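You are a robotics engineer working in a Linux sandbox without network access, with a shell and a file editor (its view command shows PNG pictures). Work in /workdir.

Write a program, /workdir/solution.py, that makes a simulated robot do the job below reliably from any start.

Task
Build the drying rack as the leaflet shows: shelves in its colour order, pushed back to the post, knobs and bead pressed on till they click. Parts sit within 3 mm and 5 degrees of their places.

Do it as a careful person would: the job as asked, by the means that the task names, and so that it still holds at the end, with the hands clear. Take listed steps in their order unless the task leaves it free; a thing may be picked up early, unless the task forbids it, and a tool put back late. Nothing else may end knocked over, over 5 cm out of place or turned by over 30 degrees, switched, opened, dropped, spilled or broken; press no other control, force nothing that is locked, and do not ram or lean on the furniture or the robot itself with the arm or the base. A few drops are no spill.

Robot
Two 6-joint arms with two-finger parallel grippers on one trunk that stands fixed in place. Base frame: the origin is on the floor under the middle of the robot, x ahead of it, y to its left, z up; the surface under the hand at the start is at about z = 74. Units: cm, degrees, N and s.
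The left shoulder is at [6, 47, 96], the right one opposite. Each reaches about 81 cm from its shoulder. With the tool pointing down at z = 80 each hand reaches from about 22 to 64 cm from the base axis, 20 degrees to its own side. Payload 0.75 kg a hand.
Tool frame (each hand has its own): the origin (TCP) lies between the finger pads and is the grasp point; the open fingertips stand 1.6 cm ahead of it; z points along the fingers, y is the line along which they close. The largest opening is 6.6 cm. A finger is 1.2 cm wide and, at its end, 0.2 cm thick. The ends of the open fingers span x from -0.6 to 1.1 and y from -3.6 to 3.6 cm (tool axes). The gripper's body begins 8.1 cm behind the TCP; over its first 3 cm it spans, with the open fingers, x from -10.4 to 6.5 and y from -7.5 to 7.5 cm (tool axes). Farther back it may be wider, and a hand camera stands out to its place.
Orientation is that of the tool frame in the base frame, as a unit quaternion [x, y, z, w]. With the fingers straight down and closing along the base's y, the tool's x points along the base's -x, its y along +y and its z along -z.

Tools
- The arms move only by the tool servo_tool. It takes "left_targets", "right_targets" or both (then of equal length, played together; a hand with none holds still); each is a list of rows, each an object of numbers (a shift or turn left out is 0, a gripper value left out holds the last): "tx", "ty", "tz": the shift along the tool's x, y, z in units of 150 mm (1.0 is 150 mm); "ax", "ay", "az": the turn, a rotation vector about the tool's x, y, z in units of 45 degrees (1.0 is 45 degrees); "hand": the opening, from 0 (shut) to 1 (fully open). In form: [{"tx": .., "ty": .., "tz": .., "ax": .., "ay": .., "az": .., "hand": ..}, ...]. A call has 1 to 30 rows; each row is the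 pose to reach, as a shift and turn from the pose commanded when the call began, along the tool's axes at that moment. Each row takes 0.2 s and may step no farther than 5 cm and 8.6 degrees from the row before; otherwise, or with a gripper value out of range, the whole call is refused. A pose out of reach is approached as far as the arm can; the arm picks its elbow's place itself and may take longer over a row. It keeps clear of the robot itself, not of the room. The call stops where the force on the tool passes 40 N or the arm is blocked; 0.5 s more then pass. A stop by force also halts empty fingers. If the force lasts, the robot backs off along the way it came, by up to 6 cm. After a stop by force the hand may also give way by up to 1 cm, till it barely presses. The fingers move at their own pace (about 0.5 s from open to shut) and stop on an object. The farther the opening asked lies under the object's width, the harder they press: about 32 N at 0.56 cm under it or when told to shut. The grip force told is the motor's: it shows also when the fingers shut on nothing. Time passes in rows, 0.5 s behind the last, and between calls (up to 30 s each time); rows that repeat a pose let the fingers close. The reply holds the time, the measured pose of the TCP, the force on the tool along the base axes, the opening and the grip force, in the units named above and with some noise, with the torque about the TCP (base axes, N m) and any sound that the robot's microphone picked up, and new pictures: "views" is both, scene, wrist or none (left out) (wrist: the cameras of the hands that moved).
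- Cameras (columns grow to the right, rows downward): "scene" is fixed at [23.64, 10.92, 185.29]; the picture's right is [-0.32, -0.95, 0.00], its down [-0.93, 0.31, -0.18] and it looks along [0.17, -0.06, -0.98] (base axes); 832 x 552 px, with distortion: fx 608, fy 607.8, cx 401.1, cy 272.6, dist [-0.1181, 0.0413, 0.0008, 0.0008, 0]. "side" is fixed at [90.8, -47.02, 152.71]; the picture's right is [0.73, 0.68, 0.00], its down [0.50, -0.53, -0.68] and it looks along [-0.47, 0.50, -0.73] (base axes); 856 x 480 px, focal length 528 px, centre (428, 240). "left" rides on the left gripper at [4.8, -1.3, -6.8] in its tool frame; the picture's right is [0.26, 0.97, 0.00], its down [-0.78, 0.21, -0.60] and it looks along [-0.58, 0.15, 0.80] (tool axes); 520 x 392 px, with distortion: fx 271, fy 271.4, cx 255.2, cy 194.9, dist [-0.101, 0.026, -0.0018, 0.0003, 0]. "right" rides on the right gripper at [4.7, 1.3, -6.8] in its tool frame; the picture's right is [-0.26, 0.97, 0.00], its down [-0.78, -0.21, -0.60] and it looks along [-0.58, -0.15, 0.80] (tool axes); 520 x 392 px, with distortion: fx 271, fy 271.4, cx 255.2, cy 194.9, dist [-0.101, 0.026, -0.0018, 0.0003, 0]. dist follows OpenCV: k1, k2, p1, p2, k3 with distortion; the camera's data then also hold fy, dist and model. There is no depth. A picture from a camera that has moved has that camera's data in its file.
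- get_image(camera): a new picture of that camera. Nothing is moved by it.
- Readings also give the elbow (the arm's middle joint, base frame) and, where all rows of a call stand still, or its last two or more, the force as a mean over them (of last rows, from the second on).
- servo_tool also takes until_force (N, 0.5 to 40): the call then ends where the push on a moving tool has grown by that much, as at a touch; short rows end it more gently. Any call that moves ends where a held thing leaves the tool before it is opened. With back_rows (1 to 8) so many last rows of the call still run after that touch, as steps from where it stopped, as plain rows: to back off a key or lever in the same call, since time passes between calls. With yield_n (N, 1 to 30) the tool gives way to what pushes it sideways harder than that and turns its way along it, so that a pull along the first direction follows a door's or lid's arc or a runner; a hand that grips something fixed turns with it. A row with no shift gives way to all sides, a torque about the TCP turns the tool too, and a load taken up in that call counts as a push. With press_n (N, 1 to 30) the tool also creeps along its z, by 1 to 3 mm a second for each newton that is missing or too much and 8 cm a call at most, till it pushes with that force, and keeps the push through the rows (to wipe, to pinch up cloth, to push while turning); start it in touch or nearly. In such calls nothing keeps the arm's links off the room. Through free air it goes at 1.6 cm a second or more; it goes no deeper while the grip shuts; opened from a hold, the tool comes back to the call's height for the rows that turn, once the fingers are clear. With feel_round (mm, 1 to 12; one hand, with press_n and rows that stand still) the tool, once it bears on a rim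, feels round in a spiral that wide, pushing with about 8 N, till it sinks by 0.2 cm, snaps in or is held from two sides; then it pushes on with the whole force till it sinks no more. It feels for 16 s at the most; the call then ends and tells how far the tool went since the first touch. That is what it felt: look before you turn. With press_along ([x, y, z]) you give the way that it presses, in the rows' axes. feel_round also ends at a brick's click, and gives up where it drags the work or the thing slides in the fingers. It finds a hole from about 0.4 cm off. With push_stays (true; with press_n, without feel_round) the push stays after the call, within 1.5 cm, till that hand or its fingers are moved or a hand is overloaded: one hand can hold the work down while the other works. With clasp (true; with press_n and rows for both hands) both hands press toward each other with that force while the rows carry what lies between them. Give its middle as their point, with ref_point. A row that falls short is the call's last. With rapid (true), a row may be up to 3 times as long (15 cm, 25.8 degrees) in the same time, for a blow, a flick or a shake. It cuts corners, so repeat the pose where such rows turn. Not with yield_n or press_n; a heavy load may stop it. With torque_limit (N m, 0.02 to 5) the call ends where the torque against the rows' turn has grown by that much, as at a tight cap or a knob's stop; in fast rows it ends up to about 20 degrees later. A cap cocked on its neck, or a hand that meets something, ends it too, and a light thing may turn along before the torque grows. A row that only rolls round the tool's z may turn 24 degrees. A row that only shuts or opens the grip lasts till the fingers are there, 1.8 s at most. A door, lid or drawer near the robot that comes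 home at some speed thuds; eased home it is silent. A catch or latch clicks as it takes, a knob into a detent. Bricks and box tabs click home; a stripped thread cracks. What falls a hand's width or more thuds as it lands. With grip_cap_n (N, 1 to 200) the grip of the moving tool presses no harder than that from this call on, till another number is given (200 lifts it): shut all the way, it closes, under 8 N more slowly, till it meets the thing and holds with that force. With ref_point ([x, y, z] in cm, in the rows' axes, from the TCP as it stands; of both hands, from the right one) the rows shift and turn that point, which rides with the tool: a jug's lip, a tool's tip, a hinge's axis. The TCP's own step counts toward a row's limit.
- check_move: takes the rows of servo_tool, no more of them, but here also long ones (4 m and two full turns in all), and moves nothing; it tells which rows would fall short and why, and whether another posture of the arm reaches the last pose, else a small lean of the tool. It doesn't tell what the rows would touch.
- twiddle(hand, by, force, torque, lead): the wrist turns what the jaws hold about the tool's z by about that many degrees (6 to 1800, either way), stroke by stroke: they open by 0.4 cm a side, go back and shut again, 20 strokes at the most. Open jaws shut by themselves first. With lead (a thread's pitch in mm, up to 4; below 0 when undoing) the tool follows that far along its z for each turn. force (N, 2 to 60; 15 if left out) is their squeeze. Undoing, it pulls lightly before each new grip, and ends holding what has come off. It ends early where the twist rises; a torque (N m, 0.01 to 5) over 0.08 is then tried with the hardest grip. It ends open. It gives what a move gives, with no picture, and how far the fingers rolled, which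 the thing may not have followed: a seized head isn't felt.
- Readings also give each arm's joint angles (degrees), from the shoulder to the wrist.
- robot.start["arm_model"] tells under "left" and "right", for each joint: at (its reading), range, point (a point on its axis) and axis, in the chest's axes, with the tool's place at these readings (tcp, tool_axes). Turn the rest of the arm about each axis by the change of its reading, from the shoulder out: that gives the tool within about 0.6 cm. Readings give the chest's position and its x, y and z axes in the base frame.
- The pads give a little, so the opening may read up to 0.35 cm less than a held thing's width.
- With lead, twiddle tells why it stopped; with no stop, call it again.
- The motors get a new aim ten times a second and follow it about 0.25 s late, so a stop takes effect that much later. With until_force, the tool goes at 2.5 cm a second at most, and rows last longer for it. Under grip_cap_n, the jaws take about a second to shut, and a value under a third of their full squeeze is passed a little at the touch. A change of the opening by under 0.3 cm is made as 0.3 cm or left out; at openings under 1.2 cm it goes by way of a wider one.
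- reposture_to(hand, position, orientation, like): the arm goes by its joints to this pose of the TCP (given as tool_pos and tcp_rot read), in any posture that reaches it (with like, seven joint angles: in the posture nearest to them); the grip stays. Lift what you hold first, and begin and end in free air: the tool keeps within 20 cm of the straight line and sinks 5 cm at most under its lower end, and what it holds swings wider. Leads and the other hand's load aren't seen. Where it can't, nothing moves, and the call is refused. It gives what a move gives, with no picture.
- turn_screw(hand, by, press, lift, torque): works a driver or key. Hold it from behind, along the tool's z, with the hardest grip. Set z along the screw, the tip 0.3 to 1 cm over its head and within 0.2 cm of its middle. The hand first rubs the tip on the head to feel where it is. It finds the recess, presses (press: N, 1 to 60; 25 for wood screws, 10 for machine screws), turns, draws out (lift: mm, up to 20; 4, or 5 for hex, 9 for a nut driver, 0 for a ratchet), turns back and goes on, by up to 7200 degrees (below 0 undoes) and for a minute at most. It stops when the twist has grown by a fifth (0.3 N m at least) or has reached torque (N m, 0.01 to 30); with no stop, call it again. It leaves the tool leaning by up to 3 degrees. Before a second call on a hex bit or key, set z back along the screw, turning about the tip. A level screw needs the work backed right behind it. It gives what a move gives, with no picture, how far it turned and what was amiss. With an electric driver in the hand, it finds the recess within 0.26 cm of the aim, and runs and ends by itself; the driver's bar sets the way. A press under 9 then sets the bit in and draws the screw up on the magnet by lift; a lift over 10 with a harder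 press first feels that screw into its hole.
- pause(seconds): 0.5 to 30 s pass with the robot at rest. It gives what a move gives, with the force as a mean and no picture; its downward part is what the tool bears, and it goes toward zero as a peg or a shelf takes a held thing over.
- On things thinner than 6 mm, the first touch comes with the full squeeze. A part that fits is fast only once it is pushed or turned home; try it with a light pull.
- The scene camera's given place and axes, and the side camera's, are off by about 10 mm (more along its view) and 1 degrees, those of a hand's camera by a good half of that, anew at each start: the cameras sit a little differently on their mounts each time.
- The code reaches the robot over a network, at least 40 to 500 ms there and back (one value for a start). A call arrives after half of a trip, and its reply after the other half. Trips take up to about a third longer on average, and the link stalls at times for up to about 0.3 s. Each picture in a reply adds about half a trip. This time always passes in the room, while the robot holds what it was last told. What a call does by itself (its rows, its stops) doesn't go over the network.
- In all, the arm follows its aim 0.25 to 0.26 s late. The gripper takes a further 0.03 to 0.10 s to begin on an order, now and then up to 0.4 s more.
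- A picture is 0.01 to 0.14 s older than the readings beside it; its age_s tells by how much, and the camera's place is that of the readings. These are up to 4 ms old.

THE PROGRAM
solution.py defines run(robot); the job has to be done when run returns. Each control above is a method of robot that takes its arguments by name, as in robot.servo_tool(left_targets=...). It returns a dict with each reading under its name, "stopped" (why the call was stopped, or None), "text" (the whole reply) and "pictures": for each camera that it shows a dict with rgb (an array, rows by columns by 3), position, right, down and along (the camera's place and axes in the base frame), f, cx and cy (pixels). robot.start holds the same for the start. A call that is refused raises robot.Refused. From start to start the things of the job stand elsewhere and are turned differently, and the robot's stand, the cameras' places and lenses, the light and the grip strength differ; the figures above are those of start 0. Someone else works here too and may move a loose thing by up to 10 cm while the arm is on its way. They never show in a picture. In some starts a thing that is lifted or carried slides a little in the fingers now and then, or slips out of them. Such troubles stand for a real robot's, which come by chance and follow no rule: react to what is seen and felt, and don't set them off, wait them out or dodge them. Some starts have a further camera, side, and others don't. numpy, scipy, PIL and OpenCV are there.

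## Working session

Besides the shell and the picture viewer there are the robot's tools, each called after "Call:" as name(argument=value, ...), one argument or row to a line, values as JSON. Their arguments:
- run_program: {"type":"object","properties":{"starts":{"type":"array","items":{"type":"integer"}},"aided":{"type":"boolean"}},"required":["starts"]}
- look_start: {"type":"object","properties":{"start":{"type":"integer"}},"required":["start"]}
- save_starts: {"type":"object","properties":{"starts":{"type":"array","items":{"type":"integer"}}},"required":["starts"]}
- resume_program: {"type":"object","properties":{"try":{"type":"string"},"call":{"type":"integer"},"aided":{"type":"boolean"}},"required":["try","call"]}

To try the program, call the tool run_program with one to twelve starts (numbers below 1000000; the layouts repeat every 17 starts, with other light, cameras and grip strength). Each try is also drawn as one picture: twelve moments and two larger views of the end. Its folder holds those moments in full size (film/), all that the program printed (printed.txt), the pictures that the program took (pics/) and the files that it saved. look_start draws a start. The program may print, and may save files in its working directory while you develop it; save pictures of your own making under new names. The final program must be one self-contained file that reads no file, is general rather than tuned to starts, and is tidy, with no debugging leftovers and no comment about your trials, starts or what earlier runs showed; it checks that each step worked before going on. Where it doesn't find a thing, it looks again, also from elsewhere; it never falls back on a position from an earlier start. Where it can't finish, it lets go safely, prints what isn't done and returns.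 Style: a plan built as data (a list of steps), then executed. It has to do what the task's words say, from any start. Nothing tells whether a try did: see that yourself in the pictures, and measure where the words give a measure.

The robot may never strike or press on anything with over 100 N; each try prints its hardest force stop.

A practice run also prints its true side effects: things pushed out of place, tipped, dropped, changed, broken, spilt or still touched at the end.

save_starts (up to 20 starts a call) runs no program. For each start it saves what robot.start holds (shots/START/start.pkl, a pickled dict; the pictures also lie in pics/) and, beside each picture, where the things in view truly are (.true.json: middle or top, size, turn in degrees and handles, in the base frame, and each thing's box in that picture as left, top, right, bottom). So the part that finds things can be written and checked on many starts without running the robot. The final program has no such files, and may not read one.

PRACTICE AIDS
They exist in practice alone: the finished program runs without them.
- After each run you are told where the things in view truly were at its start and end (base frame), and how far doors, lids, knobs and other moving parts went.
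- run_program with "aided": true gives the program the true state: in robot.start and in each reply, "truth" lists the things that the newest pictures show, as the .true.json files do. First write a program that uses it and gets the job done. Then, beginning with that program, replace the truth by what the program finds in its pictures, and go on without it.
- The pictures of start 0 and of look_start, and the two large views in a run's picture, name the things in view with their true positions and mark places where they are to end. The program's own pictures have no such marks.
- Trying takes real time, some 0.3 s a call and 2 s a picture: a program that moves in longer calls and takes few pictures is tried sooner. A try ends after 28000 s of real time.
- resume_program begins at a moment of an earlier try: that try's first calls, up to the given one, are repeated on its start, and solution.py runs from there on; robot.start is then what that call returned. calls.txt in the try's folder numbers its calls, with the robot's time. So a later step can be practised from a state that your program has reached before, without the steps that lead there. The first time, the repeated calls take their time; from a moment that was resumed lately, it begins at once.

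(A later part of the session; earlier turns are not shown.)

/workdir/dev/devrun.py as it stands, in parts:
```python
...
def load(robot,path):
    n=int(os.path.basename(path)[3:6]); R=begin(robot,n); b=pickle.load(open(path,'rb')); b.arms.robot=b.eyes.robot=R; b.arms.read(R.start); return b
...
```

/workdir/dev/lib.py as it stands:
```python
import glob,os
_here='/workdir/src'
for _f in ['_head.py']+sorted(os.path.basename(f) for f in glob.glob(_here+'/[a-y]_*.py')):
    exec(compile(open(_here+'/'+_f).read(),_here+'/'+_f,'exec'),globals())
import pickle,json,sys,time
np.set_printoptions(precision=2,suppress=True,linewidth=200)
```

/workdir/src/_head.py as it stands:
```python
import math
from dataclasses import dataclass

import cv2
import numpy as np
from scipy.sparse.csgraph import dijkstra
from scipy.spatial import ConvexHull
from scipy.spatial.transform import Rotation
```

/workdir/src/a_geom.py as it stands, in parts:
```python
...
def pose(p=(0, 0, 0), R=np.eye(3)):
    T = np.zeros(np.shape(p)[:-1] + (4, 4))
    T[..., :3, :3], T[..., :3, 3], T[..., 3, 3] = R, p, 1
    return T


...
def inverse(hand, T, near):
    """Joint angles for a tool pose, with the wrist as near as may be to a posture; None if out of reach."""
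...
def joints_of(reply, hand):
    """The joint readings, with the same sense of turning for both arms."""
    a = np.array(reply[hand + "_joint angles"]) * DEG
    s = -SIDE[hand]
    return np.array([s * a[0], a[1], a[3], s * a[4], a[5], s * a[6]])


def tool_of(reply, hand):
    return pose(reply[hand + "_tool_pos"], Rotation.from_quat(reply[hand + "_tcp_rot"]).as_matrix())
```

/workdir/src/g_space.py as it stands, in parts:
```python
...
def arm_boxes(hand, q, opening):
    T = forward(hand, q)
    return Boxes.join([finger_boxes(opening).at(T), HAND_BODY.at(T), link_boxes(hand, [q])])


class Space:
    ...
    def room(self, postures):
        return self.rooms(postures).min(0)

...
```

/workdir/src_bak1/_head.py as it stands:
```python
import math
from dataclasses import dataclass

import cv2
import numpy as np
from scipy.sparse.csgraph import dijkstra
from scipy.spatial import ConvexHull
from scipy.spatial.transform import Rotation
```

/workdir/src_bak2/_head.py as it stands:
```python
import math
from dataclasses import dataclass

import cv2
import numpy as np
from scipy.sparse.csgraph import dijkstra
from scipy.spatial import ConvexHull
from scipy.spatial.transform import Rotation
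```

View /workdir/v/m.png

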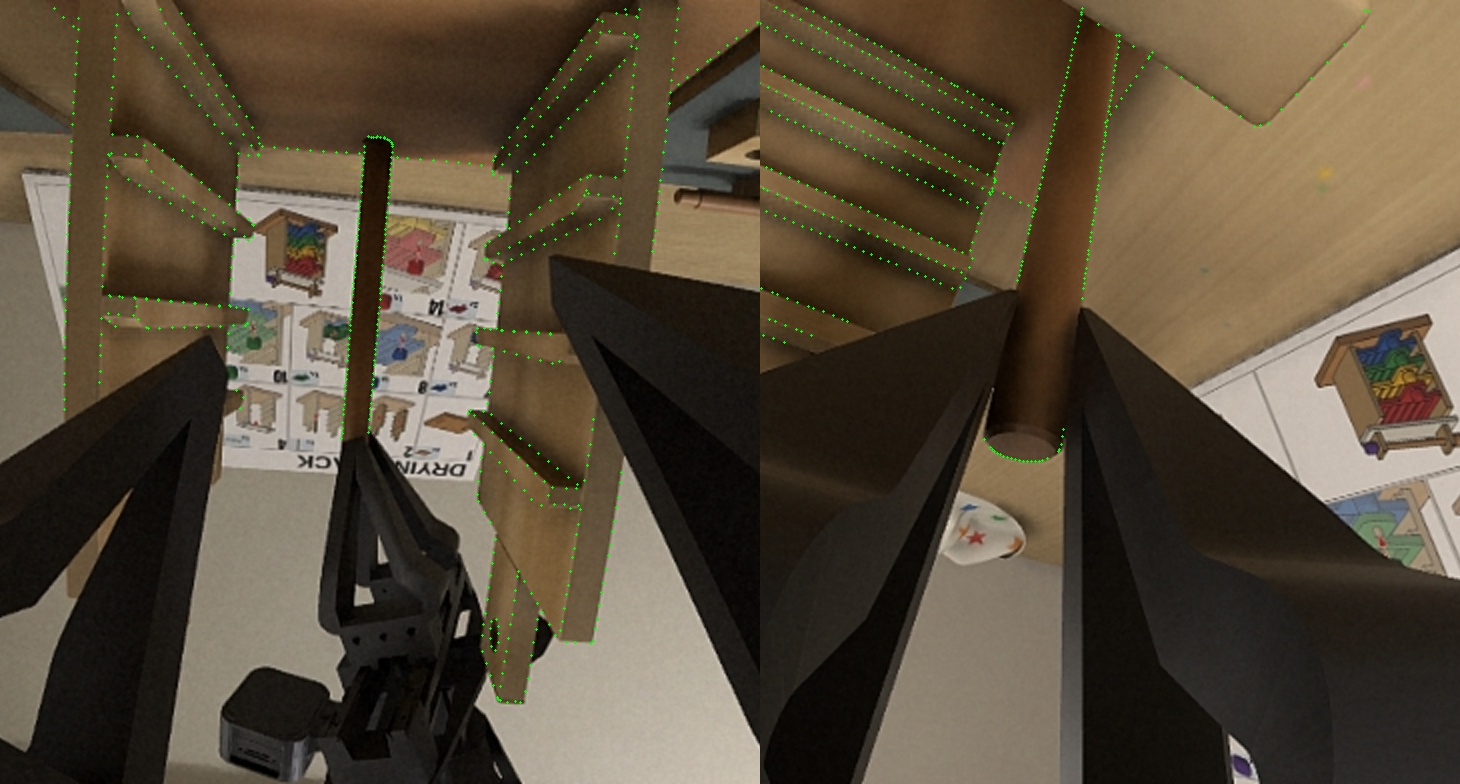

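```bash
cd /workdir; f(){ cat runs/019_start$1/log.txt | awk -v a="STEP $2" -v b="STEP $3" 'index($0,a){f=1} index($0,b){f=0} f' | grep "$4" | sed 's/  */ /g; s/\[ /[/g; s/ base \[.*//' | cut -d' ' -f2,4- ; }; f 15 rod bead "nose\|peck\|!\|choice\|grip\|seat"; f 15 rod bead "see" | tail -8;  f 15 bead blue "nose\|peck\|!\|choice\|grip\|seat\|miss"; echo; f 6 rod bead "nose\|peck\|!\|choice\|grip\|seat" | tail -32
```

```text
169 note choice rod left cost 0.1 grip 3 stops 2
175 note grip rod 2.05 for 2.11, force 33.2
185 nose 17.30 [-0. 0.21 0.04] [0.47 0.01 0.36] [1.4, 0.0, 2.5]
185 note peck rod 14.7 [0 0]
188 nose 15.30 [-0. 0.11 -0.15] [0. 0.08 0.13] [-6.7, 3.4, -2.0]
189 nose 14.07 [-0. 0.05 -0.12] [0.97 -0.12 0.74] [2.8, -1.5, 2.0]
191 nose 14.06 [-0. 0.08 -0.09] [0.92 -0.01 0.89] [2.8, -1.5, 2.0]
192 nose 13.13 [-0. -0.05 -0.12] [0.08 0.21 -0.12] [-6.9, 4.4, -1.8]
194 nose 13.11 [-0. -0.05 0.03] [-0.08 -0.19 -0.14] [-6.9, 4.4, -1.8]
195 nose 8.55 [-0. 0.02 -0.1 ] [0.11 0.11 -0.08] [-6.8, 6.0, -1.5]
197 nose 8.60 [-0. 0.01 0.02] [-0.08 -0.28 -0.1 ] [-6.8, 6.0, -1.5]
198 nose 3.99 [-0. -0.01 -0.04] [0.15 0.02 -0.05] [-7.9, 7.6, -1.2]
200 nose 3.98 [-0. 0.04 0.06] [-0.01 -0.43 0. ] [-7.9, 7.6, -1.2]
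200 note peck rod 2.5 [0 0]
203 nose 3.03 [-0. 0.07 -0.03] [-0.14 0.1 -0.13] [-7.6, 8.4, -1.6]
204 nose 1.96 [-0. 0.13 -0.15] [0.09 0.27 0.25] [-7.8, 8.4, -1.1]
206 nose 1.92 [-0. 0.12 -0. ] [0.07 -0.04 0.27] [-7.8, 8.4, -1.1]
207 nose 0.98 [-0. 0.05 -0.13] [0.24 0.28 -0.17] [-7.9, 7.1, -1.8]
209 nose 0.97 [-0. 0.07 -0.06] [0.12 0.21 -0.16] [-7.9, 7.1, -1.8]
210 nose 0.23 [-0. 0.08 0.06] [1.26 -0.39 0.19] [2.4, -1.1, 6.6]
212 nose 0.15 [-0. 0. 0.07] [1.18 -0.32 0.24] [2.4, -1.1, 6.6]
216 seat rod [-1.03 -0.07 0.01 1.19 0.48 0.15]
211 see left base sup 0.45 n 211 far 16 sur 163 [-0.12 0.07 0.34 1.92 -0.9 0.55]
211 see left rod sup 0.65 n 113 far 11 sur 12 [0. -0. -0.01 0.78 0.06 0.22]
212 see right base sup 0.38 n 727 far 21 sur 6 [0.14 -0.05 0.06 0.25 -0.08 0.23]
212 see right rod sup 0.78 n 122 far 20 sur 1 [-0.01 -0.03 -0.01 0. 0.1 -0.22]
215 see left base sup 0.54 n 339 far 18 sur 8 [-0.02 -0.04 0.14 -0.18 -0.34 0.22]
215 see left rod sup 0.77 n 149 far 13 sur 94 [0.26 -0.61 -0.62 3.37 0.67 0.62]
216 see right base sup 0.61 n 776 far 20 sur 2 [0.07 -0. -0.04 -0.05 -0.22 0.09]
216 see right rod sup 0.84 n 166 far 19 sur 11 [0.02 -0.01 -0.04 -0.28 0.14 -3.15]
216 note choice bead right cost 0.2 grip 2 stops 2
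224 miss take [-0.05 0.08 0.04]
225 note grip bead 2.07 for 2.20, force 33.1
231 nose 3.50 [0.16 -0.05 0. ] [-0.33 0.24 -0.25] [-6.5, -8.6, -2.3]
234 nose 1.52 [0.05 -0.03 0. ] [-0.07 -0.17 0.16] [-9.0, -9.6, -2.4]
242 miss take [0.02 -0.01 0.01]
243 note grip rod 2.05 for 2.11, force 32.4
243 note peck bead 1.0 [0 0]
245 nose 1.58 [-0.12 -0.07 0. ] [0.4 -0.67 0.17] [-7.6, -9.6, -2.7]
246 nose 0.55 [-0.02 -0.02 0. ] [-0.28 -0.03 0.46] [-9.3, -9.8, -3.4]
247 nose 0.63 [-0.01 -0.01 0. ] [-0.46 -0.05 0.42] [-9.3, -9.8, -3.4]
251 ! servo_tool None {'heard': 'snap'}
254 ! servo_tool None {'left hand out of reach, approached as far as the arm can': 'row 2 (row 2: the arm would meet the other arm; short by 0.3 cm and 0.0 degrees)', 'right hand out of reach, approached as far as the arm can': 'row 2 (row 2: the arm would meet the other arm; short by 1.6 cm and 2.0 degrees)'}
255 ! servo_tool stopped in row 1 (left hand): the arm was blocked (arm near the other arm); the commanded pose is now the measured one {'left hand out of reach, approached as far as the arm can': 'row 1 (row 1: the arm would meet the other arm; short by 2.2 cm and 3.0 degrees)', 'right hand out of reach, approached as far as the arm can': 'row 1 (row 1: the arm would meet the other arm; short by 2.2 cm and 2.0 degrees)'}
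self.press({"right": way, False), "left": (self.belief.local["rod"][:3, 3], -way, True)}, hold)

257 nose 1.93 [0. 0.12 -0.07] [0.33 0.24 -0.23] [-11.1, 10.9, -3.9]
258 nose 1.30 [0. 0.1 -0.04] [0.86 0.42 0.38] [0.0, 1.8, 1.0]
261 nose 0.86 [0. 0.12 -0.05] [0.1 0.35 -0.1 ] [-12.6, 12.6, -3.7]
262 nose 0.56 [0. 0.19 -0.15] [0.59 0.62 0.19] [-0.6, 3.9, 1.6]
262 note peck rod 2.5 [0 0]
265 nose 2.69 [0. -0.13 0.26] [0.55 -0.11 0.11] [-11.0, 9.7, -4.1]
266 nose 1.90 [0. 0.12 0.15] [0.39 0.26 0.15] [-10.2, 11.1, -2.0]
268 nose 2.55 [0. -0. 0.32] [0.26 -1.73 -0.79] [-10.2, 11.1, -2.0]
268 note peck rod 2.5 [0 0]
271 nose 3.13 [0. -0.09 0.17] [0.61 -0.08 0.04] [-11.3, 10.5, -3.3]
272 nose 1.99 [0. 0.07 0.12] [0.39 0.31 -0.09] [-11.2, 12.3, -3.1]
274 nose 1.99 [0. 0.06 0.16] [0.49 0.05 -0.17] [-11.2, 12.3, -3.1]
275 nose 1.58 [0. 0.22 0.1 ] [0.7 0.54 -0.17] [-11.4, 15.8, -1.6]
275 note peck rod 2.5 [0.11 0. ]
278 nose 3.28 [0. -0.12 0.25] [0.22 -0.93 -0.43] [-10.8, 11.8, -3.0]
281 nose 2.77 [0. -0.08 0.65] [0.17 -3. -0.39] [6.0, -6.4, 4.5]
284 nose 2.89 [0. -0.15 0.76] [0.52 -3.17 -0.07] [7.8, -5.6, 3.4]
285 nose 1.97 [0. 0.03 0.2 ] [0.28 0.06 -0.15] [-11.1, 13.4, -3.4]
287 nose 2.63 [0. -0.04 0.27] [0.54 -1.31 -0.55] [-11.1, 13.4, -3.4]
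287 note peck rod 2.5 [-0.05 0.1 ]
290 nose 2.75 [0. 0.24 -0.11] [0.07 0.94 0.71] [5.0, -4.1, 2.1]
291 nose 2.16 [0. 0.15 -0.06] [0.64 0.22 0.22] [4.7, -3.0, 2.4]
294 nose 2.22 [0. -0.03 0.25] [0.37 -0.96 -0.64] [-11.5, 12.6, -4.5]
294 note peck rod 2.5 [-0.06 -0.1 ]
297 nose 2.48 [0. 0.12 -0.02] [0.15 0.94 0.54] [-12.1, 12.7, -5.7]
298 nose 1.99 [0. -0.01 -0. ] [0.54 0.23 -0.05] [4.4, -4.2, 2.4]
300 nose 2.18 [0. -0.2 0.24] [1.15 -0.71 -0.62] [4.4, -4.2, 2.4]
301 nose 0.83 [0. 0.01 0.12] [0.2 0.44 -0.11] [-11.1, 13.1, -3.7]
303 nose 0.83 [0. 0.02 0.04] [0.07 0.61 -0.17] [-11.1, 13.1, -3.7]
304 nose 0.41 [0. -0.02 0.31] [0.28 0.47 0.24] [-7.6, 10.9, -3.3]
307 nose 0.10 [0. 0.16 0.02] [-0.03 1.27 0.05] [-10.1, 14.1, -1.3]
311 seat rod [-1.67 -0.09 0.06 -1.21 1.35 0.81]
```

```bash
cd /workdir; grep " press [0-9]" runs/019_start15/log.txt | sed 's/  */ /g; s/\[ /[/g; s/0\././g' | cut -c1-230; cd dev; cat > t28.py <<'EOF'
from lib import *
C=pickle.load(open('/workdir/runs/019_start15/calls.pkl','rb')); cmd={}
for n,k,kw,r in C:
    if k!='servo_tool' or n<246: continue
    q={h:inverse(h,tool_of(r,h),joints_of(r,h)) for h in SIDE}
    for h in SIDE:
        rows=kw.get(h+'_targets')
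        if h not in cmd: cmd[h]=tool_of(r,h)
        elif rows: x=rows[-1]; cmd[h]=cmd[h]@pose(np.array([x.get(k,0) for k in('tx','ty','tz')])*15,rot(np.array([x.get(k,0) for k in('ax','ay','az')])*45*DEG))
    qc={h:inverse(h,cmd[h],q[h]) for h in SIDE}
    f=lambda a,b:arm_boxes('left',a,2.1).room(arm_boxes('right',b,2.1),10).min()
    print(n,'meas %.1f cmd %.1f mixed %.1f %.1f'%(f(q['left'],q['right']),f(qc['left'],qc['right']),f(qc['left'],q['right']),f(q['left'],qc['right'])),*[cmd[h][:3,3]-tool_of(r,h)[:3,3] for h in SIDE])
print([tool_of(r,h)[:3,[0,2,3]].T for h in SIDE])
EOF
python t28.py
```

```text
 248 356.7 press 2 short .09 ('right', ([-.07, .29, .04, .33, -.18, .24]), [-2.5, -3.9, -1.0]) ('left', ([-.09, -.24, .14, -.25, -.24, .02]), [-1.6, 3.5, -.5])
 249 358.1 press 4 short .06 ('right', ([-.07, .11, .01, .34, -.52, -.08]), [-7.3, -13.1, -2.2]) ('left', ([-.03, -.15, .02, -.41, -.09, -.25]), [8.4, -4.0, 5.0])
 250 359.5 press 6 short .03 ('right', ([.02, .14, -.02, -.4 , .04, .06]), [-9.2, -15.5, -3.5]) ('left', ([-.02, -.06, . , -.01, -.16, .09]), [-1.2, 8.0, -1.7])
 251 36.9 press 8 short -.08 ('right', ([-. , .09, -.11, -.16, -.04, .06]), [1.3, 4.0, 4.8]) ('left', ([.02, -.08, .01, -. , -.34, -.14]), [-8.2, 14.9, -1.3])
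 252 362.4 press 10 short -.12 ('right', ([.07, .11, .22, .09, -.27, .32]), [-5.2, -17.1, -6.0]) ('left', ([.01, -.01, .01, .08, -.25, .02]), [-1.3, 12.7, -1.5])
 253 363.8 press 12 short -.15 ('right', ([.08, .09, . , .25, -.28, .08]), [1.1, -2.7, 5.2]) ('left', ([.03, .05, -.03, .15, -.33, -.05]), [1.0, 3.7, 6.1])
 254 364.8 press 14 short -.16 ('right', ([.1 , .03, . , .42, -.45, -.08]), [6.3, -8.8, 2.1]) ('left', ([.03, .08, -.03, .15, -.33, .03]), [-.2, 14.7, 1.7])
246 meas 1.0 cmd 1.0 mixed 1.0 1.0 [0. 0. 0.] [0. 0. 0.]
248 meas 1.0 cmd 1.0 mixed 1.0 0.0 [ 0.01 -0.36  0.68] [-0.21  0.13  0.5 ]
249 meas 1.0 cmd 0.0 mixed 0.0 1.0 [-0.4  -0.39  1.32] [-0.41  0.6   0.01]
250 meas 1.0 cmd 0.0 mixed 0.0 0.0 [-0.48 -0.81  1.8 ] [-0.72  0.85  0.09]
251 meas 1.0 cmd 0.0 mixed 0.0 0.0 [-0.64 -1.13  0.54] [-1.1   1.05  1.41]
252 meas 1.0 cmd 0.0 mixed 0.0 0.0 [-0.94 -1.37  1.94] [-1.23  1.54  1.65]
253 meas 1.0 cmd 0.0 mixed 0.0 0.0 [-1.3  -1.6   1.65] [-1.71  1.64  1.31]
254 meas 1.0 cmd -1.0 mixed 0.0 0.0 [-1.36 -2.15  2.17] [-1.85  2.22  0.17]
255 meas 1.0 cmd -5.0 mixed -1.0 -1.0 [-3.21 -4.46  3.75] [-4.05  4.86 -0.05]
[array([[ 0.02,  0.98, -0.19],
       [ 0.03, -0.19, -0.98],
       [42.61,  8.05, 95.33]]), array([[-0.02,  1.  , -0.02],
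       [ 0.06, -0.02, -1.  ],
       [42.75, -7.41, 95.34]])]
```

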